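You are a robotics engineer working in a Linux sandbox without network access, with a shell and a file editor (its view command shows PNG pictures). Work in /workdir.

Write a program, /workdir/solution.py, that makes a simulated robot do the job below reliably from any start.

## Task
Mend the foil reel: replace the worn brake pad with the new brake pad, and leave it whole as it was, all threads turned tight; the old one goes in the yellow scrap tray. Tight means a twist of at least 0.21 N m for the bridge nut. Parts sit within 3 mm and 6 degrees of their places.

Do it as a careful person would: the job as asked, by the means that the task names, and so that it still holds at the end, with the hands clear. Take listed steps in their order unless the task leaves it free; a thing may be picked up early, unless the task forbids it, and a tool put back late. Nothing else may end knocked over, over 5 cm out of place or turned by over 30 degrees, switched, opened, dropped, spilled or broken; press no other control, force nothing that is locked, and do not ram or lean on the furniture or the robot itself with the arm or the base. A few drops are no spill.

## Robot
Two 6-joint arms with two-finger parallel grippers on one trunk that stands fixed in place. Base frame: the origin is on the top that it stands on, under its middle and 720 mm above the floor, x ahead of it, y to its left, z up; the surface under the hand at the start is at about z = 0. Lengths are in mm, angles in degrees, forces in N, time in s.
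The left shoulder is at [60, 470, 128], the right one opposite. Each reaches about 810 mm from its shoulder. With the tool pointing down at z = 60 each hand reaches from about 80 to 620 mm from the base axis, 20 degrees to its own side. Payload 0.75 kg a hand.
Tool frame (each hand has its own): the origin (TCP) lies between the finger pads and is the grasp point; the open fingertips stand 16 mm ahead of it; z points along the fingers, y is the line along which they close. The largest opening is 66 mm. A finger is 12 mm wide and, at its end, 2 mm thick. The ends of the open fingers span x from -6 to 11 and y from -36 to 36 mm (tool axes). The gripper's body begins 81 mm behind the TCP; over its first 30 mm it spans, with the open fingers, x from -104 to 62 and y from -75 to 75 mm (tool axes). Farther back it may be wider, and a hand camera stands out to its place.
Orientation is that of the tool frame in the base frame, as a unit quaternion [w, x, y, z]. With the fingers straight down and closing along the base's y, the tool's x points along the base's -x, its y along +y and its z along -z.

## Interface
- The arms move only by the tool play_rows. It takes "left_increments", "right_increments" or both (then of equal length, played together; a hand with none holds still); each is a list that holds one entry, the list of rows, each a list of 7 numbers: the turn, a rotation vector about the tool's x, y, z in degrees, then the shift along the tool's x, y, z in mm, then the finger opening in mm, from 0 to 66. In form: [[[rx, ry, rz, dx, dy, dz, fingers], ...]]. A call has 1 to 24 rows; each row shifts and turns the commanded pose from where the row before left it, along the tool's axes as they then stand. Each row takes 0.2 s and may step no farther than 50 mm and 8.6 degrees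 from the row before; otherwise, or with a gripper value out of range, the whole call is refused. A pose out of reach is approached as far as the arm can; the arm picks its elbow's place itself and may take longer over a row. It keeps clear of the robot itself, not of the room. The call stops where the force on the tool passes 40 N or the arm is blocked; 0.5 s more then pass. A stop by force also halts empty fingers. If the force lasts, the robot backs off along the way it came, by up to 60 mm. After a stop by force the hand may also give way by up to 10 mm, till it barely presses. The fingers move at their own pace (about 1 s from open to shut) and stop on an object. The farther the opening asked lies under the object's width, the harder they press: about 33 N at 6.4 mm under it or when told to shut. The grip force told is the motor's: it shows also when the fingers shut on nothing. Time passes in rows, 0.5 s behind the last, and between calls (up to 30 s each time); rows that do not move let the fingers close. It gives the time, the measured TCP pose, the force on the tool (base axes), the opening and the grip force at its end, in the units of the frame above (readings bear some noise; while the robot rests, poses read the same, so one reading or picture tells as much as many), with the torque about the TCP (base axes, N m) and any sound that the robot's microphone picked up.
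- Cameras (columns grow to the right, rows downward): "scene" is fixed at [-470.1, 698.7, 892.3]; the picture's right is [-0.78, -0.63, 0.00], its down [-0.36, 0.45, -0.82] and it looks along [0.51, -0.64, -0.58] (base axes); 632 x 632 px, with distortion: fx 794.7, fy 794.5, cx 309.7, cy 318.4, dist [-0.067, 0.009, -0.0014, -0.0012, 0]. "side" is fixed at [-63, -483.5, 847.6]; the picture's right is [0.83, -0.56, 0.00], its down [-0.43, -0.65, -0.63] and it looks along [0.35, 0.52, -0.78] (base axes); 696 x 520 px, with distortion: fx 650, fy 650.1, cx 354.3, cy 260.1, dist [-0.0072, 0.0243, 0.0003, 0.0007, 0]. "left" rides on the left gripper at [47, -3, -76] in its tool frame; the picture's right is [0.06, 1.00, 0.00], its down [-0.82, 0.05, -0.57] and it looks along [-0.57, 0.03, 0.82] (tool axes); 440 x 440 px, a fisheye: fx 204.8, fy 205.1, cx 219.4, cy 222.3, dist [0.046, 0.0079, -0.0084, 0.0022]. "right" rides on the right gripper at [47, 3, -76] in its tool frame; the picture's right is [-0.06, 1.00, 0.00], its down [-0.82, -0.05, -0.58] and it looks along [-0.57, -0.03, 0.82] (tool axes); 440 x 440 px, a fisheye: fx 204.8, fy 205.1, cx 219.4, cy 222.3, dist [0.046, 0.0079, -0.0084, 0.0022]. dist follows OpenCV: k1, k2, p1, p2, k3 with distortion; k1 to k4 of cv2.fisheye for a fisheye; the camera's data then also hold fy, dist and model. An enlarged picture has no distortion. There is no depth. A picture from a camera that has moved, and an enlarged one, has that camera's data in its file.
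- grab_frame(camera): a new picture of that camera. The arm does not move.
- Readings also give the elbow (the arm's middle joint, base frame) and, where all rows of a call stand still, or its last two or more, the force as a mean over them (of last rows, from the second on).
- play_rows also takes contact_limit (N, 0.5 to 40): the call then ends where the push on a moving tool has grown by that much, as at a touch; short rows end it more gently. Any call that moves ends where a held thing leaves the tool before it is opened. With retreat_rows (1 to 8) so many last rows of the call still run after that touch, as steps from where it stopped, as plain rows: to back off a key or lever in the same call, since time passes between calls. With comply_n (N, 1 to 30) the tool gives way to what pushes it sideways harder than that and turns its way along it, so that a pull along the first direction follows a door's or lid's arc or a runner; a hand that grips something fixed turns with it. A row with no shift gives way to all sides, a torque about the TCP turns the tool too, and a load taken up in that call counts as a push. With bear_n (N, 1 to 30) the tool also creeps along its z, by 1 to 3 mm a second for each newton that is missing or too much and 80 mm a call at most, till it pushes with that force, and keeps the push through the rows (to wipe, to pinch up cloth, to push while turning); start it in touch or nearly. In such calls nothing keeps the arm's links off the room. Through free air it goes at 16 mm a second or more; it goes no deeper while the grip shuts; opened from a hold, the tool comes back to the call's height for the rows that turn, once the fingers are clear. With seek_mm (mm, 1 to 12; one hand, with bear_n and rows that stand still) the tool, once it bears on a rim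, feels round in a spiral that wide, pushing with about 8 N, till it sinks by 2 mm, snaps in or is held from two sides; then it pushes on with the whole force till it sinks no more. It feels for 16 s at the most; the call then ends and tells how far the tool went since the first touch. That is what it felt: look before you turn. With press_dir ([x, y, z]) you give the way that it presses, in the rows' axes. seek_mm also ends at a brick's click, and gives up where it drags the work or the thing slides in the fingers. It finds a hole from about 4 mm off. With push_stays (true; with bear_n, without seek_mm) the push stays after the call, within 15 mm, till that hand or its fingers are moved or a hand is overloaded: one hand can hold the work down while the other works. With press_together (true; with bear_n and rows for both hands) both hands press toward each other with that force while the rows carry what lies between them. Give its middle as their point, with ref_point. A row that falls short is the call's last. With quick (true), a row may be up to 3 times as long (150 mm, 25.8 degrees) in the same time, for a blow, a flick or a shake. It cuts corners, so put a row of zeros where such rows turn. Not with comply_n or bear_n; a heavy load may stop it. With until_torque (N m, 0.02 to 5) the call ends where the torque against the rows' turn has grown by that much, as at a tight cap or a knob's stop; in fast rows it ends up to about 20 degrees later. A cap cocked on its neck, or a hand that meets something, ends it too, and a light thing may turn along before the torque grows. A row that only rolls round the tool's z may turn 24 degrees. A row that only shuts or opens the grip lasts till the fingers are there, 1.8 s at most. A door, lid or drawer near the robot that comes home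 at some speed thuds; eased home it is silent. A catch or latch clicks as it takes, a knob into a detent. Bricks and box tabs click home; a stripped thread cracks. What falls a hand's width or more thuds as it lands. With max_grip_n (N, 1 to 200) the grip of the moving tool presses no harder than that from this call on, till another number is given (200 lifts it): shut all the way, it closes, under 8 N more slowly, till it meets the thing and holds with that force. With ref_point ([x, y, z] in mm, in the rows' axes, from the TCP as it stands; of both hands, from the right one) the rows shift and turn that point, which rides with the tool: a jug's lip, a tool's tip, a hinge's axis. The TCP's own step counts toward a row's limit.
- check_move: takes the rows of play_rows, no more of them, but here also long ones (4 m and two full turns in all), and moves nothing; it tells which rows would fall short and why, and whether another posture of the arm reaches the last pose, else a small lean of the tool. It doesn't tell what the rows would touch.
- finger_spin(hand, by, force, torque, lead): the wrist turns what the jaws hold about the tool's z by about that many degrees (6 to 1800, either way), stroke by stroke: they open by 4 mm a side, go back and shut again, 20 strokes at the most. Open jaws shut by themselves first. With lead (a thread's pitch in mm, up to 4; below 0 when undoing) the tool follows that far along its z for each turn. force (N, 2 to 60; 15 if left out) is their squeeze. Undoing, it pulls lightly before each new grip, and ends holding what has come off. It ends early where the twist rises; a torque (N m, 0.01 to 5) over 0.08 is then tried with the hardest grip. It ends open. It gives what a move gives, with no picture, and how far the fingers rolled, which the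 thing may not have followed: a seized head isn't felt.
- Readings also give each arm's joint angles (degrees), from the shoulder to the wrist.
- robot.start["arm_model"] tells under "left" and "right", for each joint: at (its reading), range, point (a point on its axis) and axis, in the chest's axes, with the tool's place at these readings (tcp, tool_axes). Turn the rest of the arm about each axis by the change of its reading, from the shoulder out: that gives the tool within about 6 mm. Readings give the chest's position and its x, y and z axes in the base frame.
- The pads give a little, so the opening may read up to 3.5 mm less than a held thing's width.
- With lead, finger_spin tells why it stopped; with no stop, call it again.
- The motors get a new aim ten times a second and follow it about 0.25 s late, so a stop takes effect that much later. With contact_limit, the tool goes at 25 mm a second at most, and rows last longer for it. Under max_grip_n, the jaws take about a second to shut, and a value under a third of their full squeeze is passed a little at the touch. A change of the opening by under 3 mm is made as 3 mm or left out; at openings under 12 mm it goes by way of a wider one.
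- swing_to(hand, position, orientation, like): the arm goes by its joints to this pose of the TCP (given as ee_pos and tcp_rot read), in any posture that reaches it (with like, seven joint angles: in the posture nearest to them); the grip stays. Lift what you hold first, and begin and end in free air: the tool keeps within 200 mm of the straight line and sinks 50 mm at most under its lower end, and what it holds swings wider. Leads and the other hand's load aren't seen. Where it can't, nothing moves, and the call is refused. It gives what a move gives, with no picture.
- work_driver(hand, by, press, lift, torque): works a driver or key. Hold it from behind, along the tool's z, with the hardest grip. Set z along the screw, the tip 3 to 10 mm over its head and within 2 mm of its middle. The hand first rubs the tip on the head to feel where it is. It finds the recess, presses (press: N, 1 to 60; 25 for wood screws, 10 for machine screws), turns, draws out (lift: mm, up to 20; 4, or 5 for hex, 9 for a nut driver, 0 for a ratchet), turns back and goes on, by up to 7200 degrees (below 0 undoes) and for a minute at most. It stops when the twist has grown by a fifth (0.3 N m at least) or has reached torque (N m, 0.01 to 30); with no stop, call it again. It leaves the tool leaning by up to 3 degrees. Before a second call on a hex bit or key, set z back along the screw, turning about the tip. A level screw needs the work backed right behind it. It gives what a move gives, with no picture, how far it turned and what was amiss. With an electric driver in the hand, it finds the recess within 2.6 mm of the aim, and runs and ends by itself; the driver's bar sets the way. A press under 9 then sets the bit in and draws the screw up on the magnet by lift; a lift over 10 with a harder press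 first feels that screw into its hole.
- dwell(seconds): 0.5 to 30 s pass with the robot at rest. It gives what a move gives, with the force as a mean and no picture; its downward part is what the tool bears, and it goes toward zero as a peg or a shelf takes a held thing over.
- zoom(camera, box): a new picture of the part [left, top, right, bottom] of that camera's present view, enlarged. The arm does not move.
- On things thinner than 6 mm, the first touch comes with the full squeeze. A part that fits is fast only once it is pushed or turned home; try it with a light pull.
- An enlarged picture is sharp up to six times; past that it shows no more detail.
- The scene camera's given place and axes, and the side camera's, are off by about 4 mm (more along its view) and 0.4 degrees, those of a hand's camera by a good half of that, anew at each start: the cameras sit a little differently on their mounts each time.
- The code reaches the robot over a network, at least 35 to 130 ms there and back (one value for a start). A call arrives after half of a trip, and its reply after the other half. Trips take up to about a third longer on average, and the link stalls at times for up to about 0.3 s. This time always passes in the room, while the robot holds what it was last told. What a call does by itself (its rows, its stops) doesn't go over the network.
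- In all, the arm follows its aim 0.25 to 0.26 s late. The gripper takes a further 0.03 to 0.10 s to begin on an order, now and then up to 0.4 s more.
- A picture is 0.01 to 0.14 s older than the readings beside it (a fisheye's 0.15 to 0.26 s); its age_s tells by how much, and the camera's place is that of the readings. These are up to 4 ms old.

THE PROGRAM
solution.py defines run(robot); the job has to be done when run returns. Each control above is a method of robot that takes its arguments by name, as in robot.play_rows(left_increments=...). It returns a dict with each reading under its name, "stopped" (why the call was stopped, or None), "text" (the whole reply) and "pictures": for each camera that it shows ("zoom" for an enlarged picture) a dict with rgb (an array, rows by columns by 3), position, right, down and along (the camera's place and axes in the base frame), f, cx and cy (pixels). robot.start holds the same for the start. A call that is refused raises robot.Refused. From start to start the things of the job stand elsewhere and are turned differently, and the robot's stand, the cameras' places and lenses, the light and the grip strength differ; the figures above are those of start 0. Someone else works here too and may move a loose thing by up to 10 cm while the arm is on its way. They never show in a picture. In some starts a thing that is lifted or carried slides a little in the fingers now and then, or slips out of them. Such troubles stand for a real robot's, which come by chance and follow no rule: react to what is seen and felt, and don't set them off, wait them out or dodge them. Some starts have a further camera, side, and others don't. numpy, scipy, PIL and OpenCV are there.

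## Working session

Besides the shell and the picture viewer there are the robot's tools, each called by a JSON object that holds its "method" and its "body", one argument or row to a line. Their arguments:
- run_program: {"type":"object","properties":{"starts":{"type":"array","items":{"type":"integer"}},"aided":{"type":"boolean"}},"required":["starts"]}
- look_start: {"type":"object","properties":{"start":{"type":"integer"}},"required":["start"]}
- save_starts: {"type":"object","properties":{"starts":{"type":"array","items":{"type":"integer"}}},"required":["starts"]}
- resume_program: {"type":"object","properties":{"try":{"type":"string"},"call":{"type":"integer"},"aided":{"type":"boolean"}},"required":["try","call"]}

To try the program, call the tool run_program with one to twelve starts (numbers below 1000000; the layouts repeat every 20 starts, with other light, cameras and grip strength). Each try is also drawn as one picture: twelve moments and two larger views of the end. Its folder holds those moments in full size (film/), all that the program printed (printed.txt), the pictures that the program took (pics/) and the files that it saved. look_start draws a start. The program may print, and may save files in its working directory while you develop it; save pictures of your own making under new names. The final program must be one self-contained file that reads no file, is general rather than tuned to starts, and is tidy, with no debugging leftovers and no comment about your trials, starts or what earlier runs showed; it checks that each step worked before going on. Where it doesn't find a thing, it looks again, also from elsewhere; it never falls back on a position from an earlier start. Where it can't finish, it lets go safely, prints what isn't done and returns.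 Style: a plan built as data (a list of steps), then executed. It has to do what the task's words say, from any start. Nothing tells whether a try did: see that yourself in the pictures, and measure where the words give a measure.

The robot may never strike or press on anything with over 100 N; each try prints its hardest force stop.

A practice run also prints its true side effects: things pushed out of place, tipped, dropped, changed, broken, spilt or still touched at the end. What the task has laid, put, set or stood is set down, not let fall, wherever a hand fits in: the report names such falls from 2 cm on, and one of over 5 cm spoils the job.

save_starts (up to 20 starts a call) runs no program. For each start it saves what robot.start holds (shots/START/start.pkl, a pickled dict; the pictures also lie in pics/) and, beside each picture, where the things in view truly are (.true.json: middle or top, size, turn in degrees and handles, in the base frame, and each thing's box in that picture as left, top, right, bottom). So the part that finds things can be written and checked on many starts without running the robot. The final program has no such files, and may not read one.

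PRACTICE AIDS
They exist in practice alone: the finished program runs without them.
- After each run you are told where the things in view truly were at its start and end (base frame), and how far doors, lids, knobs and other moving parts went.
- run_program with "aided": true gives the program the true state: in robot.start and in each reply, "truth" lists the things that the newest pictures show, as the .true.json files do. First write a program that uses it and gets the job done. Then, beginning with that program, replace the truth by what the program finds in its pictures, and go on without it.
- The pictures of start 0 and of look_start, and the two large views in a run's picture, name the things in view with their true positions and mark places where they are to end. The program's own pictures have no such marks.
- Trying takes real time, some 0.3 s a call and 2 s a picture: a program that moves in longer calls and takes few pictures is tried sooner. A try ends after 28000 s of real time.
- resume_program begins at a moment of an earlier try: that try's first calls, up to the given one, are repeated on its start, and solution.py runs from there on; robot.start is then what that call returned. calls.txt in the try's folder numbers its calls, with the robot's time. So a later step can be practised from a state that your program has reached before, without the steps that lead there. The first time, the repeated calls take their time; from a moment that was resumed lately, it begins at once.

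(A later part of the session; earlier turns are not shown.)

{"method": "run_program", "body": {
  "starts": [320,321,323,326,327,329,330,331,333,334,336,338],
  "aided": true
}}

```text
start 320: the program ran to its end; ended at 798 s after 524 calls; force stops 1, the hardest at 54 N; side effects: none; picture: runs/045_start320/film.png
truly, at the start (base frame, mm): new brake pad middle [307.0, 183.0, 5.0], turned 70.0 degrees; reel hub middle [280.0, -50.0, 54.0], turned -90.0 degrees; narrow foil roll middle [280.0, -50.0, 57.0], turned -90.0 degrees; reel flange middle [280.0, -50.0, 89.0], turned -90.0 degrees; brake spring middle [280.0, -50.0, 104.0], turned -90.0 degrees; bridge bar middle [280.0, -50.0, 117.0], turned -90.0 degrees; bridge nut middle [280.0, 30.0, 129.0], turned -90.0 degrees; bridge nut middle [280.0, -130.0, 129.0], turned -90.0 degrees; worn brake pad middle [280.0, -50.0, 23.0], turned -90.0 degrees; yellow scrap tray top [162.0, -169.0, 4.0], turned -60.0 degrees; yellow scrap tray middle [162.0, -169.0, 14.0], turned -60.0 degrees; leaflet middle [505.0, -58.0, 133.0], turned -86.0 degrees
truly, at the end (base frame, mm): new brake pad middle [280.0, -51.0, 23.0], turned -40.0 degrees; reel hub middle [280.0, -50.0, 54.0], turned -85.0 degrees; narrow foil roll middle [280.0, -50.0, 57.0], turned -85.0 degrees; reel flange middle [280.0, -50.0, 89.0], turned -82.0 degrees; brake spring middle [280.0, -50.0, 104.0], turned -60.0 degrees; bridge bar middle [206.0, -81.0, 11.0], turned -80.0 degrees; bridge nut middle [387.0, 106.0, 12.0], turned -150.0 degrees; bridge nut middle [300.0, -246.0, 7.0], turned -167.0 degrees; worn brake pad middle [150.0, -180.0, 9.0], turned 117.0 degrees; yellow scrap tray top [148.0, -180.0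, 4.0], turned -56.0 degrees; yellow scrap tray middle [148.0, -180.0, 14.0], turned -56.0 degrees; leaflet middle [505.0, -58.0, 133.0], turned -86.0 degrees
TEST slip ('left nut', 'off') 1 [274.  50. 170.] T[([387.0, 106.0, 12.0], -150.0, 31), ([280.0, -130.0, 129.0], -90.0, 0)]
take_off left nut: test slip
TEST slip ('bridge bar', 'off') 2 [265. -59. 195.] T[([195.0, -82.0, 21.0], -85.0, 15)]
bring bridge bar table: test slip
TEST slip ('spring', 'on') 0 [ 220. -301.   70.] T[([216.0, -295.0, 9.0], 10.0, 90)]
bring spring reel: test slip
bring bridge bar reel: the right arm was stopped in row 1 (right hand): the force on the tool passed its limit at 54 N (the readings are from after the stop)
bring bridge bar reel: there is no way to bring the bridge bar to the reel
bring bridge bar reel: there is no way to bring the bridge bar to the reel
Not done: bring bridge bar reel; bring left nut reel; tighten left nut; bring right nut reel; tighten right nut; rest

start 321: the program ran to its end; ended at 247 s after 142 calls; force stops 1, the hardest at 46 N; side effects: none; picture: runs/045_start321/film.png
truly, at the start (base frame, mm): new brake pad middle [183.0, 218.0, 5.0], turned -61.0 degrees; reel hub middle [180.0, 50.0, 54.0], turned -90.0 degrees; narrow foil roll middle [180.0, 50.0, 57.0], turned -90.0 degrees; reel flange middle [180.0, 50.0, 89.0], turned -90.0 degrees; brake spring middle [180.0, 50.0, 104.0], turned -90.0 degrees; bridge bar middle [180.0, 50.0, 117.0], turned -90.0 degrees; bridge nut middle [180.0, 130.0, 129.0], turned -90.0 degrees; bridge nut middle [180.0, -30.0, 129.0], turned -90.0 degrees; worn brake pad middle [180.0, 50.0, 23.0], turned -90.0 degrees; yellow scrap tray top [148.0, -190.0, 4.0], turned -98.0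 degrees; leaflet middle [367.0, 10.0, 133.0], turned -96.0 degrees; yellow scrap tray middle [148.0, -190.0, 14.0], turned -98.0 degrees
truly, at the end (base frame, mm): new brake pad middle [183.0, 218.0, 5.0], turned -61.0 degrees; reel hub middle [180.0, 50.0, 54.0], turned -90.0 degrees; narrow foil roll middle [180.0, 50.0, 57.0], turned -90.0 degrees; reel flange middle [180.0, 50.0, 89.0], turned -90.0 degrees; brake spring middle [180.0, 50.0, 104.0], turned -90.0 degrees; bridge bar middle [180.0, 49.0, 117.0], turned -89.0 degrees; bridge nut middle [253.0, 304.0, 7.0], turned -36.0 degrees; bridge nut middle [180.0, -30.0, 130.0], turned -96.0 degrees; worn brake pad middle [180.0, 50.0, 23.0], turned -90.0 degrees; yellow scrap tray top [148.0, -190.0, 4.0], turned -98.0 degrees; yellow scrap tray middle [148.0, -190.0, 14.0], turned -98.0 degrees; leaflet middle [367.0, 10.0, 133.0], turned -96.0 degrees
take_off right nut: the right arm was stopped in row 6 (right hand): the held thing left the tool
take_off right nut: the fingers do not hold the right nut
take_off right nut: the fingers do not hold the right nut
take_off right nut: the right arm was stopped in row 7 (right hand): the force on the tool passed its limit at 46 N (the readings are from after the stop)
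take_off right nut: the right arm cannot reach [155. -41. 171.]
take_off right nut: the right arm cannot reach [155. -41. 171.]
take_off right nut: the right arm cannot reach [155. -41. 171.]
take_off right nut: the right arm cannot reach [155. -41. 171.]
Not done: take_off right nut; bring bridge bar table; take_off spring; bring flange table; bring foil roll table; bring hub table; bring worn pad tray; bring left nut table; bring right nut table; bring spring table; bring new pad reel; bring hub reel; bring foil roll reel; bring flange reel; bring spring reel; bring bridge bar reel; bring left nut reel; tighten left nut; bring right nut reel; tighten right nut; rest

start 323: the program ran to its end; ended at 920 s after 373 calls; force stops 0; side effects: fr worn was dropped, not set down; picture: runs/045_start323/film.png
truly, at the start (base frame, mm): new brake pad middle [143.0, 225.0, 5.0], turned 41.0 degrees; reel hub middle [280.0, 50.0, 54.0], turned -90.0 degrees; narrow foil roll middle [280.0, 50.0, 57.0], turned -90.0 degrees; reel flange middle [280.0, 50.0, 89.0], turned -90.0 degrees; bridge bar middle [280.0, 50.0, 117.0], turned -90.0 degrees; bridge nut middle [280.0, 130.0, 129.0], turned -90.0 degrees; bridge nut middle [280.0, -30.0, 129.0], turned -90.0 degrees; worn brake pad middle [280.0, 50.0, 23.0], turned -90.0 degrees; yellow scrap tray top [332.0, -201.0, 4.0], turned -104.0 degrees; leaflet middle [494.0, 121.0, 133.0], turned -101.0 degrees; yellow scrap tray middle [332.0, -201.0, 14.0], turned -104.0 degrees
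truly, at the end (base frame, mm): new brake pad middle [143.0, 225.0, 5.0], turned 41.0 degrees; reel hub middle [207.0, 295.0, 27.0], turned -86.0 degrees; narrow foil roll middle [126.0, -224.0, 25.0], turned -40.0 degrees; reel flange middle [307.0, 374.0, 7.0], turned -90.0 degrees; brake spring middle [298.0, 89.0, 19.0], turned -66.0 degrees; bridge bar middle [193.0, 50.0, 10.0], turned -76.0 degrees; bridge nut middle [286.0, 255.0, 7.0], turned -51.0 degrees; bridge nut middle [205.0, -143.0, 7.0], turned -167.0 degrees; worn brake pad middle [306.0, 18.0, 19.0], turned -94.0 degrees; yellow scrap tray top [332.0, -201.0, 4.0], turned -104.0 degrees; yellow scrap tray middle [332.0, -201.0, 14.0], turned -104.0 degrees; leaflet middle [494.0, 121.0, 133.0], turned -101.0 degrees
TEST slip ('bridge bar', 'off') 0 [271.  56. 152.] T[([193.0, 50.0, 10.0], -76.0, 21)]
bring bridge bar table: test slip
TEST slip ('spring', 'off') 2 [305.  98. 134.] T[([268.0, 96.0, 19.0], 25.0, 90)]
take_off spring: test slip
the spring is nowhere to be seen; it has to wait
TEST slip ('worn pad', 'off') 2 [301.  25. 137.] T[([306.0, 18.0, 19.0], -94.0, 11)]
bring worn pad tray: test slip
bring worn pad tray: there is no way to bring the worn pad to the tray
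bring worn pad tray: there is no way to bring the worn pad to the tray
Not done: bring worn pad tray; bring left nut table; bring right nut table; bring spring table; bring new pad reel; bring hub reel; bring foil roll reel; bring flange reel; bring spring reel; bring bridge bar reel; bring left nut reel; tighten left nut; bring right nut reel; tighten right nut; rest

start 326: the program ran to its end; ended at 2231 s after 678 calls; force stops 0; side effects: none; picture: runs/045_start326/film.png
truly, at the start (base frame, mm): new brake pad middle [230.0, 193.0, 5.0], turned 107.0 degrees; reel hub middle [230.0, 0.0, 54.0], turned -90.0 degrees; narrow foil roll middle [230.0, 0.0, 57.0], turned -90.0 degrees; reel flange middle [230.0, 0.0, 89.0], turned -90.0 degrees; brake spring middle [230.0, 0.0, 104.0], turned -90.0 degrees; bridge bar middle [230.0, 0.0, 117.0], turned -90.0 degrees; bridge nut middle [230.0, 80.0, 129.0], turned -90.0 degrees; bridge nut middle [230.0, -80.0, 129.0], turned -90.0 degrees; worn brake pad middle [230.0, 0.0, 23.0], turned -90.0 degrees; yellow scrap tray top [123.0, -226.0, 4.0], turned -109.0 degrees; leaflet middle [420.0, 75.0, 133.0], turned -80.0 degrees; yellow scrap tray middle [123.0, -226.0, 14.0], turned -109.0 degrees
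truly, at the end (base frame, mm): new brake pad middle [253.0, 222.0, 5.0], turned 119.0 degrees; reel hub middle [404.0, -373.0, 27.0], turned -89.0 degrees; narrow foil roll middle [128.0, -136.0, 25.0], turned -75.0 degrees; reel flange middle [300.0, 382.0, 7.0], turned -96.0 degrees; brake spring middle [119.0, 163.0, 8.0], turned -90.0 degrees; bridge bar middle [342.0, -275.0, 5.0], turned -150.0 degrees; bridge nut middle [127.0, 372.0, 14.0], turned -72.0 degrees; bridge nut middle [279.0, -193.0, 7.0], turned 150.0 degrees; worn brake pad middle [123.0, -224.0, 9.0], turned -109.0 degrees; yellow scrap tray top [122.0, -231.0, 4.0], turned -108.0 degrees; yellow scrap tray middle [122.0, -231.0, 14.0], turned -108.0 degrees; leaflet middle [420.0, 75.0, 133.0], turned -80.0 degrees
TEST slip ('left nut', 'off') 2 [220.  98. 185.] T[([126.0, 371.0, 14.0], -72.0, 90), ([230.0, -80.0, 129.0], -90.0, 0)]
take_off left nut: test slip
the left nut is nowhere to be seen; it has to wait
TEST slip ('right nut', 'off') 0 [229. -84. 153.] T[([127.0, 372.0, 14.0], -72.0, 90), ([230.0, -80.0, 136.0], 59.0, 0)]
take_off right nut: test slip
take_off right nut: the right arm was stopped in row 6 (right hand): the held thing left the tool
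TEST slip ('foil roll', 'off') 2 [222. -23. 195.] T[([128.0, -136.0, 25.0], -75.0, 0)]
bring foil roll table: test slip
bring left nut table: the right arm fell short
bring left nut table: the left nut is nowhere to be seen
bring left nut table: the left nut is nowhere to be seen
Not done: bring left nut table; bring right nut table; bring spring table; bring new pad reel; bring hub reel; bring foil roll reel; bring flange reel; bring spring reel; bring bridge bar reel; bring left nut reel; tighten left nut; bring right nut reel; tighten right nut; rest

start 327: the program ran to its end; ended at 973 s after 624 calls; force stops 0; side effects: none; picture: runs/045_start327/film.png
truly, at the start (base frame, mm): new brake pad middle [262.0, 179.0, 5.0], turned -129.0 degrees; reel hub middle [180.0, 50.0, 54.0], turned -90.0 degrees; narrow foil roll middle [180.0, 50.0, 57.0], turned -90.0 degrees; reel flange middle [180.0, 50.0, 89.0], turned -90.0 degrees; brake spring middle [180.0, 50.0, 104.0], turned -90.0 degrees; bridge bar middle [180.0, 50.0, 117.0], turned -90.0 degrees; bridge nut middle [180.0, 130.0, 129.0], turned -90.0 degrees; bridge nut middle [180.0, -30.0, 129.0], turned -90.0 degrees; worn brake pad middle [180.0, 50.0, 23.0], turned -90.0 degrees; yellow scrap tray top [123.0, -201.0, 4.0], turned -68.0 degrees; leaflet middle [438.0, -7.0, 133.0], turned -89.0 degrees
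truly, at the end (base frame, mm): new brake pad middle [180.0, 50.0, 23.0], turned -169.0 degrees; reel hub middle [180.0, 50.0, 54.0], turned -179.0 degrees; narrow foil roll middle [179.0, 49.0, 57.0], turned -90.0 degrees; reel flange middle [180.0, 50.0, 89.0], turned -95.0 degrees; brake spring middle [179.0, 50.0, 104.0], turned -74.0 degrees; bridge bar middle [69.0, 80.0, 5.0], turned -91.0 degrees; bridge nut middle [174.0, 254.0, 7.0], turned -48.0 degrees; bridge nut middle [275.0, 298.0, 7.0], turned -40.0 degrees; worn brake pad middle [121.0, -200.0, 9.0], turned -67.0 degrees; yellow scrap tray top [123.0, -201.0, 4.0], turned -68.0 degrees; yellow scrap tray middle [123.0, -201.0, 14.0], turned -68.0 degrees
TEST slip ('bridge bar', 'off') 4 [176. 104. 227.] T[([69.0, 80.0, 5.0], -91.0, 180)]
bring bridge bar table: test slip
TEST slip ('hub', 'off') 2 [223.  29. 149.] T[([265.0, 107.0, 20.0], 42.0, 110)]
bring hub table: test slip
bring hub reel: the hub is not where it was
TEST slip ('flange', 'on') 0.5 [320. 234. 124.] T[([315.0, 231.0, 7.0], -96.0, 0)]
bring flange reel: test slip
TEST slip ('spring', 'on') 0.5 [316. 200. 140.] T[([311.0, 190.0, 9.0], -4.0, 90)]
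bring spring reel: test slip
bring bridge bar reel: there is no way to bring the bridge bar to the reel
bring bridge bar reel: there is no way to bring the bridge bar to the reel
Not done: bring bridge bar reel; bring left nut reel; tighten left nut; bring right nut reel; tighten right nut; rest

start 329: the program ran to its end; ended at 1757 s after 497 calls; force stops 0; side effects: none; picture: runs/045_start329/film.png
truly, at the start (base frame, mm): new brake pad middle [144.0, 216.0, 5.0], turned -30.0 degrees; reel hub middle [230.0, 0.0, 54.0], turned -90.0 degrees; narrow foil roll middle [230.0, 0.0, 57.0], turned -90.0 degrees; reel flange middle [230.0, 0.0, 89.0], turned -90.0 degrees; brake spring middle [230.0, 0.0, 104.0], turned -90.0 degrees; bridge bar middle [230.0, 0.0, 117.0], turned -90.0 degrees; bridge nut middle [230.0, 80.0, 129.0], turned -90.0 degrees; bridge nut middle [230.0, -80.0, 129.0], turned -90.0 degrees; worn brake pad middle [230.0, 0.0, 23.0], turned -90.0 degrees; yellow scrap tray top [96.0, -181.0, 4.0], turned -65.0 degrees; leaflet middle [449.0, 23.0, 133.0], turned -77.0 degrees; yellow scrap tray middle [96.0, -181.0, 14.0], turned -65.0 degrees
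truly, at the end (base frame, mm): new brake pad middle [144.0, 216.0, 5.0], turned -30.0 degrees; reel hub middle [404.0, -427.0, 27.0], turned -91.0 degrees; narrow foil roll middle [225.0, 173.0, 25.0], turned -90.0 degrees; reel flange middle [343.0, 330.0, 7.0], turned -90.0 degrees; brake spring middle [219.0, 40.0, 18.0], turned -127.0 degrees; bridge bar middle [302.0, -267.0, 5.0], turned 120.0 degrees; bridge nut middle [244.0, 273.0, 7.0], turned -46.0 degrees; bridge nut middle [188.0, -276.0, 7.0], turned 48.0 degrees; worn brake pad middle [95.0, -182.0, 9.0], turned -76.0 degrees; yellow scrap tray top [96.0, -181.0, 4.0], turned -65.0 degrees; yellow scrap tray middle [96.0, -181.0, 14.0], turned -65.0 degrees; leaflet middle [449.0, 23.0, 133.0], turned -77.0 degrees
TEST slip ('right nut', 'off') 1 [224. -80. 168.] T[([244.0, 273.0, 7.0], -46.0, 0), ([188.0, -276.0, 7.0], 48.0, 0)]
take_off right nut: test slip
TEST slip ('spring', 'off') 3 [216.  38. 212.] T[([219.0, 40.0, 18.0], -127.0, 0)]
take_off spring: test slip
the spring is nowhere to be seen; it has to wait
bring spring table: the spring is nowhere to be seen
bring spring table: the spring is nowhere to be seen
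Not done: bring spring table; bring new pad reel; bring hub reel; bring foil roll reel; bring flange reel; bring spring reel; bring bridge bar reel; bring left nut reel; tighten left nut; bring right nut reel; tighten right nut; rest

start 330: the program ran to its end; ended at 807 s after 533 calls; force stops 0; side effects: none; picture: runs/045_start330/film.png
truly, at the start (base frame, mm): new brake pad middle [371.0, 192.0, 5.0], turned 148.0 degrees; reel hub middle [180.0, -50.0, 54.0], turned -90.0 degrees; narrow foil roll middle [180.0, -50.0, 57.0], turned -90.0 degrees; reel flange middle [180.0, -50.0, 89.0], turned -90.0 degrees; brake spring middle [180.0, -50.0, 104.0], turned -90.0 degrees; bridge bar middle [180.0, -50.0, 117.0], turned -90.0 degrees; bridge nut middle [180.0, 30.0, 129.0], turned -90.0 degrees; bridge nut middle [180.0, -130.0, 129.0], turned -90.0 degrees; worn brake pad middle [180.0, -50.0, 23.0], turned -90.0 degrees; yellow scrap tray top [85.0, -253.0, 4.0], turned -80.0 degrees; leaflet middle [422.0, -143.0, 133.0], turned -83.0 degrees; yellow scrap tray middle [85.0, -253.0, 14.0], turned -80.0 degrees
truly, at the end (base frame, mm): new brake pad middle [180.0, -49.0, 23.0], turned -152.0 degrees; reel hub middle [180.0, -50.0, 54.0], turned -64.0 degrees; narrow foil roll middle [179.0, -50.0, 57.0], turned -96.0 degrees; reel flange middle [180.0, -49.0, 89.0], turned -95.0 degrees; brake spring middle [180.0, -51.0, 104.0], turned -88.0 degrees; bridge bar middle [53.0, -33.0, 5.0], turned -111.0 degrees; bridge nut middle [183.0, 207.0, 7.0], turned 49.0 degrees; bridge nut middle [222.0, -247.0, 7.0], turned 168.0 degrees; worn brake pad middle [85.0, -253.0, 9.0], turned -81.0 degrees; yellow scrap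 tray top [85.0, -253.0, 4.0], turned -80.0 degrees; yellow scrap tray middle [85.0, -253.0, 14.0], turned -80.0 degrees; leaflet middle [422.0, -143.0, 133.0], turned -83.0 degrees
TEST slip ('left nut', 'off') 3 [174.  46. 174.] T[([183.0, 207.0, 7.0], 49.0, 0), ([180.0, -130.0, 129.0], -90.0, 0)]
take_off left nut: test slip
TEST slip ('bridge bar', 'off') 1 [176. -71. 174.] T[([53.0, -33.0, 5.0], -111.0, 180)]
bring bridge bar table: test slip
TEST slip ('flange', 'off') 0 [181. -63. 151.] T[([180.0, -49.0, 89.0], -93.0, 0)]
bring flange table: test slip
bring hub reel: the left arm was stopped in row 7 (left hand): the held thing left the tool
TEST slip ('foil roll', 'on') 0.6 [ 261. -190.  122.] T[([261.0, -174.0, 25.0], -95.0, 0)]
bring foil roll reel: test slip
bring bridge bar reel: there is no way to bring the bridge bar to the reel
bring bridge bar reel: there is no way to bring the bridge bar to the reel
Not done: bring bridge bar reel; bring left nut reel; tighten left nut; bring right nut reel; tighten right nut; rest

start 331: the program ran to its end; ended at 1266 s after 867 calls; force stops 0; side effects: none; picture: runs/045_start331/film.png
truly, at the start (base frame, mm): new brake pad middle [425.0, 246.0, 5.0], turned 99.0 degrees; reel hub middle [230.0, 50.0, 54.0], turned -90.0 degrees; narrow foil roll middle [230.0, 50.0, 57.0], turned -90.0 degrees; reel flange middle [230.0, 50.0, 89.0], turned -90.0 degrees; brake spring middle [230.0, 50.0, 104.0], turned -90.0 degrees; bridge bar middle [230.0, 50.0, 117.0], turned -90.0 degrees; bridge nut middle [230.0, 130.0, 129.0], turned -90.0 degrees; bridge nut middle [230.0, -30.0, 129.0], turned -90.0 degrees; worn brake pad middle [230.0, 50.0, 23.0], turned -90.0 degrees; yellow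 scrap tray top [147.0, -157.0, 4.0], turned -122.0 degrees; leaflet middle [505.0, -46.0, 133.0], turned -92.0 degrees; yellow scrap tray middle [147.0, -157.0, 14.0], turned -122.0 degrees
truly, at the end (base frame, mm): new brake pad middle [230.0, 49.0, 23.0], turned 99.0 degrees; reel hub middle [230.0, 49.0, 54.0], turned -93.0 degrees; narrow foil roll middle [230.0, 49.0, 57.0], turned -28.0 degrees; reel flange middle [230.0, 50.0, 89.0], turned -88.0 degrees; brake spring middle [231.0, 50.0, 104.0], turned -90.0 degrees; bridge bar middle [230.0, 50.0, 117.0], turned -90.0 degrees; bridge nut middle [230.0, 130.0, 128.0], turned 128.0 degrees; bridge nut middle [230.0, -30.0, 128.0], turned 153.0 degrees; worn brake pad middle [144.0, -158.0, 9.0], turned -74.0 degrees; yellow scrap tray top [145.0, -158.0, 4.0], turned -122.0 degrees; yellow scrap tray middle [145.0, -158.0, 14.0], turned -122.0 degrees
TEST slip ('left nut', 'off') 0 [229. 136. 150.] T[([195.0, 273.0, 7.0], -129.0, 180), ([230.0, -30.0, 129.0], -90.0, 0)]
take_off left nut: test slip
TEST slip ('spring', 'off') 0 [229.  56. 147.] T[([230.0, 51.0, 104.0], -90.0, 0)]
take_off spring: test slip
TEST slip ('foil roll', 'off') 4 [267. 109. 162.] T[([382.0, 73.0, 27.0], 133.0, 90)]
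bring foil roll table: test slip
TEST slip ('worn pad', 'off') 0.6 [291. -19. 119.] T[([307.0, -30.0, 5.0], 175.0, 180)]
bring worn pad tray: test slip
TEST slip ('flange', 'on') 0 [ 261. -280.   70.] T[([260.0, -283.0, 7.0], -89.0, 0)]
bring flange reel: test slip
the left nut is upside down
bring left nut reel: the left nut is not on its seat
the left nut is tight at 0.44 N m
the right nut is tight at 0.39 N m
The reel is mended. cpu 78

start 333: the program ran to its end; ended at 2179 s after 675 calls; force stops 0; side effects: none; picture: runs/045_start333/film.png
truly, at the start (base frame, mm): new brake pad middle [163.0, 259.0, 5.0], turned -61.0 degrees; reel hub middle [180.0, 50.0, 54.0], turned -90.0 degrees; narrow foil roll middle [180.0, 50.0, 57.0], turned -90.0 degrees; reel flange middle [180.0, 50.0, 89.0], turned -90.0 degrees; bridge bar middle [180.0, 50.0, 117.0], turned -90.0 degrees; bridge nut middle [180.0, 130.0, 129.0], turned -90.0 degrees; bridge nut middle [180.0, -30.0, 129.0], turned -90.0 degrees; worn brake pad middle [180.0, 50.0, 23.0], turned -90.0 degrees; yellow scrap tray top [112.0, -161.0, 4.0], turned -83.0 degrees
truly, at the end (base frame, mm): new brake pad middle [163.0, 259.0, 5.0], turned -61.0 degrees; reel hub middle [317.0, -20.0, 38.0], turned -93.0 degrees; narrow foil roll middle [298.0, 353.0, 25.0], turned -90.0 degrees; reel flange middle [398.0, 273.0, 7.0], turned -90.0 degrees; brake spring middle [237.0, -144.0, 8.0], turned -90.0 degrees; bridge bar middle [89.0, 86.0, 5.0], turned -106.0 degrees; bridge nut middle [280.0, 233.0, 7.0], turned 26.0 degrees; bridge nut middle [168.0, -74.0, 14.0], turned -2.0 degrees; worn brake pad middle [180.0, 50.0, 23.0], turned -90.0 degrees; yellow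 scrap tray top [112.0, -161.0, 4.0], turned -83.0 degrees; yellow scrap tray middle [112.0, -161.0, 14.0], turned -83.0 degrees; leaflet middle [432.0, -54.0, 133.0], turned -97.0 degrees
TEST slip ('right nut', 'off') 3 [173. -52. 182.] T[([280.0, 233.0, 7.0], 26.0, 0), ([168.0, -74.0, 14.0], -2.0, 90)]
take_off right nut: test slip
the right nut is nowhere to be seen; it has to wait
TEST slip ('bridge bar', 'off') 3 [168. 101. 225.] T[([89.0, 86.0, 5.0], -106.0, 0)]
bring bridge bar table: test slip
TEST slip ('hub', 'off') 4 [259. -24. 156.] T[([317.0, -20.0, 38.0], -93.0, 39)]
bring hub table: test slip
bring hub table: the right arm was stopped in row 15 (right hand): the arm was blocked (upper arm on something outside)
bring hub table: the right arm was stopped in row 14 (right hand): the arm was blocked (upper arm on something outside)
bring hub table: the hub is nowhere to be seen
bring hub table: the right arm was stopped in row 15 (right hand): the arm was blocked (upper arm on something outside)
Not done: bring hub table; bring worn pad tray; bring left nut table; bring right nut table; bring spring table; bring new pad reel; bring hub reel; bring foil roll reel; bring flange reel; bring spring reel; bring bridge bar reel; bring left nut reel; tighten left nut; bring right nut reel; tighten right nut; rest

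start 334: the program ran to its end; ended at 1581 s after 699 calls; force stops 0; side effects: none; picture: runs/045_start334/film.png
truly, at the start (base frame, mm): new brake pad middle [291.0, -18.0, 5.0], turned 24.0 degrees; reel hub middle [180.0, 0.0, 54.0], turned -90.0 degrees; narrow foil roll middle [180.0, 0.0, 57.0], turned -90.0 degrees; reel flange middle [180.0, 0.0, 89.0], turned -90.0 degrees; bridge bar middle [180.0, 0.0, 117.0], turned -90.0 degrees; bridge nut middle [180.0, 80.0, 129.0], turned -90.0 degrees; bridge nut middle [180.0, -80.0, 129.0], turned -90.0 degrees; worn brake pad middle [180.0, 0.0, 23.0], turned -90.0 degrees; yellow scrap tray top [240.0, -247.0, 4.0], turned -111.0 degrees; leaflet middle [441.0, -3.0, 133.0], turned -90.0 degrees; yellow scrap tray middle [240.0, -247.0, 14.0], turned -111.0 degrees
truly, at the end (base frame, mm): new brake pad middle [180.0, 0.0, 23.0], turned -86.0 degrees; reel hub middle [180.0, 0.0, 54.0], turned -76.0 degrees; narrow foil roll middle [180.0, 0.0, 57.0], turned -90.0 degrees; reel flange middle [180.0, 0.0, 89.0], turned -90.0 degrees; brake spring middle [180.0, 0.0, 104.0], turned -87.0 degrees; bridge bar middle [63.0, 6.0, 15.0], turned -85.0 degrees; bridge nut middle [193.0, 408.0, 7.0], turned -165.0 degrees; bridge nut middle [138.0, -178.0, 7.0], turned -10.0 degrees; worn brake pad middle [238.0, -245.0, 9.0], turned -112.0 degrees; yellow scrap tray top [240.0, -246.0, 4.0], turned -111.0 degrees; yellow scrap tray middle [240.0, -246.0, 14.0], turned -111.0 degrees
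TEST slip ('left nut', 'off') 4 [176. 111. 166.] T[([193.0, 408.0, 7.0], -165.0, 180), ([180.0, -80.0, 129.0], -90.0, 0)]
take_off left nut: test slip
TEST slip ('flange', 'off') 4 [258.  79. 151.] T[([261.0, 77.0, 7.0], -90.0, 0)]
bring flange table: test slip
TEST slip ('new pad', 'on') 0 [288. -19.  67.] T[([289.0, -19.0, 5.0], 24.0, 0)]
bring new pad reel: test slip
TEST slip ('hub', 'on') 0 [ 378. -321.   67.] T[([379.0, -280.0, 27.0], -76.0, 0)]
bring hub reel: test slip
TEST slip ('bridge bar', 'on') 1.0 [174.   1. 142.] T[([63.0, 6.0, 15.0], -85.0, 90)]
bring bridge bar reel: test slip
bring bridge bar reel: the bridge bar is nowhere to be seen
bring bridge bar reel: the bridge bar is nowhere to be seen
Not done: bring bridge bar reel; bring left nut reel; tighten left nut; bring right nut reel; tighten right nut; rest

start 336: the program ran to its end; ended at 1091 s after 441 calls; force stops 0; side effects: none; picture: runs/045_start336/film.png
truly, at the start (base frame, mm): new brake pad middle [194.0, 254.0, 5.0], turned -7.0 degrees; reel hub middle [180.0, 50.0, 54.0], turned -90.0 degrees; narrow foil roll middle [180.0, 50.0, 57.0], turned -90.0 degrees; reel flange middle [180.0, 50.0, 89.0], turned -90.0 degrees; brake spring middle [180.0, 50.0, 104.0], turned -90.0 degrees; bridge bar middle [180.0, 50.0, 117.0], turned -90.0 degrees; bridge nut middle [180.0, 130.0, 129.0], turned -90.0 degrees; bridge nut middle [180.0, -30.0, 129.0], turned -90.0 degrees; worn brake pad middle [180.0, 50.0, 23.0], turned -90.0 degrees; yellow scrap tray top [135.0, -164.0, 4.0], turned -95.0 degrees; leaflet middle [410.0, 82.0, 133.0], turned -83.0 degrees
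truly, at the end (base frame, mm): new brake pad middle [194.0, 254.0, 5.0], turned -7.0 degrees; reel hub middle [400.0, -287.0, 27.0], turned -95.0 degrees; narrow foil roll middle [281.0, -327.0, 25.0], turned -89.0 degrees; reel flange middle [397.0, 392.0, 7.0], turned -89.0 degrees; brake spring middle [153.0, 116.0, 18.0], turned -110.0 degrees; bridge bar middle [277.0, -154.0, 5.0], turned -24.0 degrees; bridge nut middle [277.0, 370.0, 7.0], turned -39.0 degrees; bridge nut middle [279.0, -208.0, 7.0], turned -168.0 degrees; worn brake pad middle [134.0, -164.0, 9.0], turned -94.0 degrees; yellow scrap tray top [132.0, -164.0, 4.0], turned -93.0 degrees; yellow scrap tray middle [132.0, -164.0, 14.0], turned -93.0 degrees; leaflet middle [411.0, 83.0, 133.0], turned -83.0 degrees
TEST slip ('bridge bar', 'off') 0.5 [ 302. -126.  152.] T[([277.0, -154.0, 5.0], -24.0, 180)]
bring bridge bar table: test slip
TEST slip ('spring', 'off') 4 [152. 103. 249.] T[([153.0, 116.0, 18.0], -110.0, 0)]
take_off spring: test slip
the spring is nowhere to be seen; it has to wait
bring spring table: the left arm has no free way
bring spring table: the left arm has no free way
bring spring table: the left arm has no free way
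bring spring table: the left arm has no free way
bring spring table: the left arm has no free way
bring spring table: the left arm has no free way
bring spring table: the left arm has no free way
bring spring table: the left arm has no free way
Not done: bring spring table; bring new pad reel; bring hub reel; bring foil roll reel; bring flange reel; bring spring reel; bring bridge bar reel; bring left nut reel; tighten left nut; bring right nut reel; tighten right nut; rest

start 338: the program ran to its end; ended at 1595 s after 646 calls; force stops 0; side effects: none; picture: runs/045_start338/film.png
truly, at the start (base frame, mm): new brake pad middle [282.0, -5.0, 5.0], turned 79.0 degrees; reel hub middle [180.0, 0.0, 54.0], turned -90.0 degrees; narrow foil roll middle [180.0, 0.0, 57.0], turned -90.0 degrees; reel flange middle [180.0, 0.0, 89.0], turned -90.0 degrees; brake spring middle [180.0, 0.0, 104.0], turned -90.0 degrees; bridge bar middle [180.0, 0.0, 117.0], turned -90.0 degrees; bridge nut middle [180.0, 80.0, 129.0], turned -90.0 degrees; bridge nut middle [180.0, -80.0, 129.0], turned -90.0 degrees; worn brake pad middle [180.0, 0.0, 23.0], turned -90.0 degrees; yellow scrap tray top [44.0, -140.0, 4.0], turned -108.0 degrees; leaflet middle [428.0, 41.0, 133.0], turned -89.0 degrees; yellow scrap tray middle [44.0, -140.0, 14.0], turned -108.0 degrees
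truly, at the end (base frame, mm): new brake pad middle [180.0, 0.0, 23.0], turned 50.0 degrees; reel hub middle [180.0, 0.0, 54.0], turned -90.0 degrees; narrow foil roll middle [180.0, 0.0, 57.0], turned -90.0 degrees; reel flange middle [180.0, 0.0, 89.0], turned -91.0 degrees; brake spring middle [197.0, 30.0, 18.0], turned -72.0 degrees; bridge bar middle [258.0, -260.0, 5.0], turned -180.0 degrees; bridge nut middle [180.0, 143.0, 7.0], turned 13.0 degrees; bridge nut middle [173.0, -158.0, 7.0], turned -37.0 degrees; worn brake pad middle [46.0, -141.0, 9.0], turned -109.0 degrees; yellow scrap tray top [44.0, -139.0, 4.0], turned -108.0 degrees; yellow scrap tray middle [44.0, -139.0, 14.0], turned -108.0 degrees; leaflet middle [428.0, 41.0, 133.0], turned -89.0 degrees
TEST slip ('left nut', 'off') 0.5 [180. 143. 131.] T[([180.0, 143.0, 7.0], 13.0, 0), ([180.0, -80.0, 129.0], -90.0, 0)]
take_off left nut: test slip
TEST slip ('right nut', 'off') 4 [ 175. -103.  178.] T[([180.0, 143.0, 7.0], 13.0, 0), ([173.0, -158.0, 7.0], -37.0, 180)]
take_off right nut: test slip
bring worn pad tray: the right arm was stopped in row 11 (right hand): the held thing left the tool
TEST slip ('worn pad', 'off') 0 [181.   1. 152.] T[([180.0, 0.0, 23.0], -90.0, 0)]
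bring worn pad tray: test slip
TEST slip ('spring', 'on') 0.8 [205.  39. 137.] T[([197.0, 30.0, 18.0], -72.0, 0)]
bring spring reel: test slip
bring spring reel: the spring is nowhere to be seen
bring spring reel: the spring is nowhere to be seen
Not done: bring spring reel; bring bridge bar reel; bring left nut reel; tighten left nut; bring right nut reel; tighten right nut; rest
```

```bash
cd /workdir; ls; ls runs | tail -20; wc -l dev/src/*; cat runs/045_start321/log.txt | head -150
```

```text
dev
lay.py
pics
runs
shots
solution.py
start0
044_start306
044_start308
044_start309
044_start311
044_start313
044_start314
044_start316
044_start317
045_start320
045_start321
045_start323
045_start326
045_start327
045_start329
045_start330
045_start331
045_start333
045_start334
045_start336
045_start338
  188 dev/src/a_geo.py
  292 dev/src/b_see.py
  282 dev/src/c_models.py
  320 dev/src/d_arm.py
  291 dev/src/e_plan.py
  562 dev/src/f_job.py
 1935 total
#0 scenario 321 ('slips', ('right nut', 'off', 2), ('spring', 'off', 1), ('flange', 'off', 2), ('bridge bar', 'on', 0.5), ('left nut', 'on', 0))
#0 ===== 0 ('survey',) t 0.00 0.00 cpu 0.10
#2 mount left 0.85 [-0.6 -0.7 2.3 0.1 0.1 0.1]
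#4 mount right 0.66 [-2.3 -1.0 -3.1 -0.0 -0.0 0.0]
#6 search reel 2 0.72 [185.0 42.5 0.0 0.0 0.0 -0.1] T[([180.0, 50.0, 117.0], -90.0, 0)]
#8 learn left [-12.5 -6.2 5.3 -2.9 2.5 3.8] sup 0.71 n 615
#10 learn left [-0.2 1.3 0.1 -0.0 -0.0 0.0] sup 0.72 n 420
#12 learn left [0.7 0.5 -0.7 0.2 0.0 0.1] sup 0.72 n 504
#15 learn right [-10.3 27.3 -6.2 2.7 -0.4 1.3] sup 0.69 n 609
#17 learn right [-0.8 1.9 0.2 -0.1 0.0 -0.0] sup 0.71 n 397
#19 learn right [4.7 -2.5 -0.8 -0.3 -0.1 -0.2] sup 0.70 n 505
#22 search leaflet 8 0.75 [372.9 2.7 0.0 0.0 0.0 -6.0] T[([367.0, 10.0, 133.0], -96.0, 0)]
#22 search scrap tray 8 0.81 [152.5 -194.2 0.0 0.0 0.0 -8.2] T[(None, -98.0, None), ([148.0, -190.0, 14.0], -98.0, 0)]
#24 search scrap tray 1 0.85 [153.6 -195.8 0.0 0.0 0.0 -8.2] T[(None, -98.0, None), ([148.0, -190.0, 14.0], -98.0, 0)]
#24 search new pad 8 0.84 [187.0 211.6 0.0 0.0 0.0 -0.0] T[([183.0, 218.0, 5.0], -61.0, 0)]
#27 search new pad 1 0.77 [187.6 210.4 0.0 0.0 0.0 -0.0] T[([183.0, 218.0, 5.0], -61.0, 0)]
#27 ===== 1 ('take_off', 'left nut') t 70.70 68.30 cpu 28.01
#27 sweep left nut left 330 0.00 [69.8 0.2 101.0 3.4 77.3 -166.8] [69.7 0.2 101.0 3.5 77.3 163.1]
#28 way 1 1 [2, 1] [23.7, 15.5]
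#31 learn left [-0.1 0.0 0.1 0.1 0.1 -0.2] sup 0.75 n 146
#31 tip left nut [-0.1 -0.0 -0.6 -0.7 -0.7 -0.0] T[([180.0, 130.0, 129.0], -90.0, 0), ([180.0, -30.0, 129.0], -90.0, 0)] sup 0.78 n 36
#37 clamp left nut 26.90 26.10
#38 turn 330 True 329.63 123.14 [0.2 -0.3 -1.1 -0.5 -0.2 -0.0] 26.90 -0.11 [0.0, -4.7, -4.1] T[([180.0, 130.0, 130.0], -120.0, 0), ([180.0, -30.0, 129.0], -90.0, 0)]
#41 clamp left nut 26.90 32.90
#42 turn 330 True 329.17 124.29 [0.4 1.4 -0.8 -0.0 0.1 0.0] 26.90 -0.13 [-0.1, -1.6, -1.1] T[([180.0, 130.0, 131.0], -151.0, 0), ([180.0, -30.0, 129.0], -90.0, 0)]
#47 clamp left nut 26.90 26.70
#48 turn 330 True 329.67 125.43 [0.4 1.0 -1.1 0.8 0.2 -0.0] 26.90 -0.11 [-1.4, 6.3, 0.7] T[([180.0, 130.0, 132.0], 179.0, 0), ([180.0, -30.0, 129.0], -90.0, 0)]
#53 clamp left nut 26.90 26.50
#54 turn 330 True 328.83 126.57 [0.3 -0.2 0.7 -0.2 -0.2 -0.0] 26.90 -0.08 [1.3, -3.2, -2.7] T[([180.0, 130.0, 133.0], 147.0, 0), ([180.0, -30.0, 129.0], -90.0, 0)]
#57 clamp left nut 26.90 32.90
#58 turn 330 True 329.17 127.72 [0.1 1.1 0.8 -0.1 -0.2 -0.0] 26.90 -0.08 [1.2, -3.6, -0.3] T[([180.0, 130.0, 134.0], 116.0, 0), ([180.0, -30.0, 129.0], -90.0, 0)]
#63 clamp left nut 26.90 26.30
#64 turn 330 True 329.80 128.86 [0.5 1.3 -1.7 0.4 0.1 -0.0] 26.90 -0.10 [-0.7, 2.6, 0.9] T[([180.0, 130.0, 135.0], 86.0, 0), ([180.0, -30.0, 129.0], -90.0, 0)]
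#68 clamp left nut 26.80 32.50
#69 turn 330 True 329.73 129.50 [0.1 0.9 0.4 -0.1 -0.1 -0.0] 26.80 -0.10 [1.1, -2.3, 0.3] T[([180.0, 130.0, 136.0], 55.0, 1), ([180.0, -30.0, 129.0], -90.0, 0)]
#70 pull 10 9.14
#72 load left nut [-0.8 0.0 -0.3 0.1 1.2 0.0] [185.0 122.6 148.1 -0.9 1.1 90.7] T[([180.0, 130.0, 155.0], 56.0, 1), ([180.0, -30.0, 129.0], -90.0, 0)] sup 0.76 n 65
#72 put left nut table left 5.84 0 [260.0 300.0 0.0 0.0 0.0 0.0] -0.00 [39.2 -14.6 133.5 3.0 58.7 42.9]
#72 way 1 1 [1, 1] [9.0, 43.1]
#74 load left nut [-0.2 -0.0 0.3 0.0 0.9 -0.0] [260.1 297.1 72.3 -1.0 0.7 0.0] T[([255.0, 304.0, 77.0], -35.0, 1), ([180.0, -30.0, 129.0], -90.0, 0)] sup 0.76 n 64
#78 sink 0.00 3 [-0.6 -1.2 1.0 -0.0 -0.3 -0.4] [-2.9, 3.2, 22.4]
#82 sight left nut [-1.2 -2.1 1.9 -0.1 0.6 -0.0] [258.8 297.9 1.9 -0.1 0.6 -0.0] T[([253.0, 304.0, 7.0], -36.0, 0), ([180.0, -30.0, 129.0], -90.0, 0)] sup 0.80 n 72
#82 ===== 2 ('take_off', 'right nut') t 167.40 68.30 cpu 29.31
#82 sweep right nut right 330 0.00 [75.4 19.8 76.3 0.5 81.4 164.3] [75.4 19.8 76.3 0.5 81.4 -165.7]
#86 learn right [0.3 -7.1 -1.1 -0.9 0.0 -0.1] sup 0.72 n 242
#86 tip right nut [0.2 -0.4 1.5 0.1 -0.3 -0.0] T[([253.0, 304.0, 7.0], -36.0, 0), ([180.0, -30.0, 129.0], -90.0, 0)] sup 0.48 n 54
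#96 clamp right nut 29.70 32.30
#97 PRINT take_off right nut: the right arm was stopped in row 6 (right hand): the held thing left the tool
#99 sweep right nut right 320 0.00 [75.4 19.7 76.4 0.5 81.7 154.3] [75.4 19.7 76.4 0.5 81.7 -165.7]
#101 learn right [0.8 -5.0 -0.4 -0.6 -0.1 -0.0] sup 0.69 n 270
#101 tip right nut [0.1 -0.2 1.6 0.6 1.1 0.0] T[([253.0, 304.0, 7.0], -36.0, 0), ([180.0, -30.0, 129.0], -90.0, 0)] sup 0.55 n 54
#109 clamp right nut 31.50 32.70
#109 PRINT take_off right nut: the fingers do not hold the right nut
#111 sweep right nut right 310 0.00 [75.3 19.6 76.5 0.3 82.0 144.2] [75.4 19.6 76.5 0.5 82.0 -165.7]
#113 learn right [0.9 -1.6 -0.3 -0.2 0.0 -0.1] sup 0.68 n 267
#113 tip right nut [-0.2 -0.1 1.4 0.3 0.2 0.0] T[([253.0, 304.0, 7.0], -36.0, 0), ([180.0, -30.0, 129.0], -90.0, 0)] sup 0.58 n 54
#120 clamp right nut 34.80 33.30
#120 PRINT take_off right nut: the fingers do not hold the right nut
#122 sweep right nut right 300 0.00 [75.2 19.7 76.4 0.4 82.0 134.2] [75.3 19.6 76.6 0.5 82.0 -165.7]
#124 learn right [1.1 -0.6 0.4 -0.0 -0.0 -0.0] sup 0.72 n 213
#124 tip right nut [-0.0 -0.2 0.8 1.6 0.5 0.0] T[([253.0, 304.0, 7.0], -36.0, 0), ([180.0, -30.0, 129.0], -90.0, 0)] sup 0.65 n 46
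#132 clamp right nut 26.90 28.20
#133 turn 300 True 299.54 123.04 [-3.5 -0.8 4.0 -0.2 0.4 0.0] 26.80 -0.15 [-4.1, -6.5, 23.2] T[([253.0, 304.0, 7.0], -36.0, 0), ([180.0, -30.0, 130.0], -157.0, 0)]
#139 clamp right nut 26.90 25.80
#140 PRINT take_off right nut: the right arm was stopped in row 7 (right hand): the force on the tool passed its limit at 46 N (the readings are from after the stop)
#141 PRINT take_off right nut: the right arm cannot reach [155. -41. 171.]
#141 PRINT take_off right nut: the right arm cannot reach [155. -41. 171.]
#141 PRINT take_off right nut: the right arm cannot reach [155. -41. 171.]
#141 PRINT take_off right nut: the right arm cannot reach [155. -41. 171.]
#141 PRINT Not done: take_off right nut; bring bridge bar table; take_off spring; bring flange table; bring foil roll table; bring hub table; bring worn pad tray; bring left nut table; bring right nut table; bring spring table; bring new pad reel; bring hub reel; bring foil roll reel; bring flange reel; bring spring reel; bring bridge bar reel; bring left nut reel; tighten left nut; bring right nut reel; tighten right nut; rest
#141 way 1 1 [1, 1] [4.2, 78.3]
```

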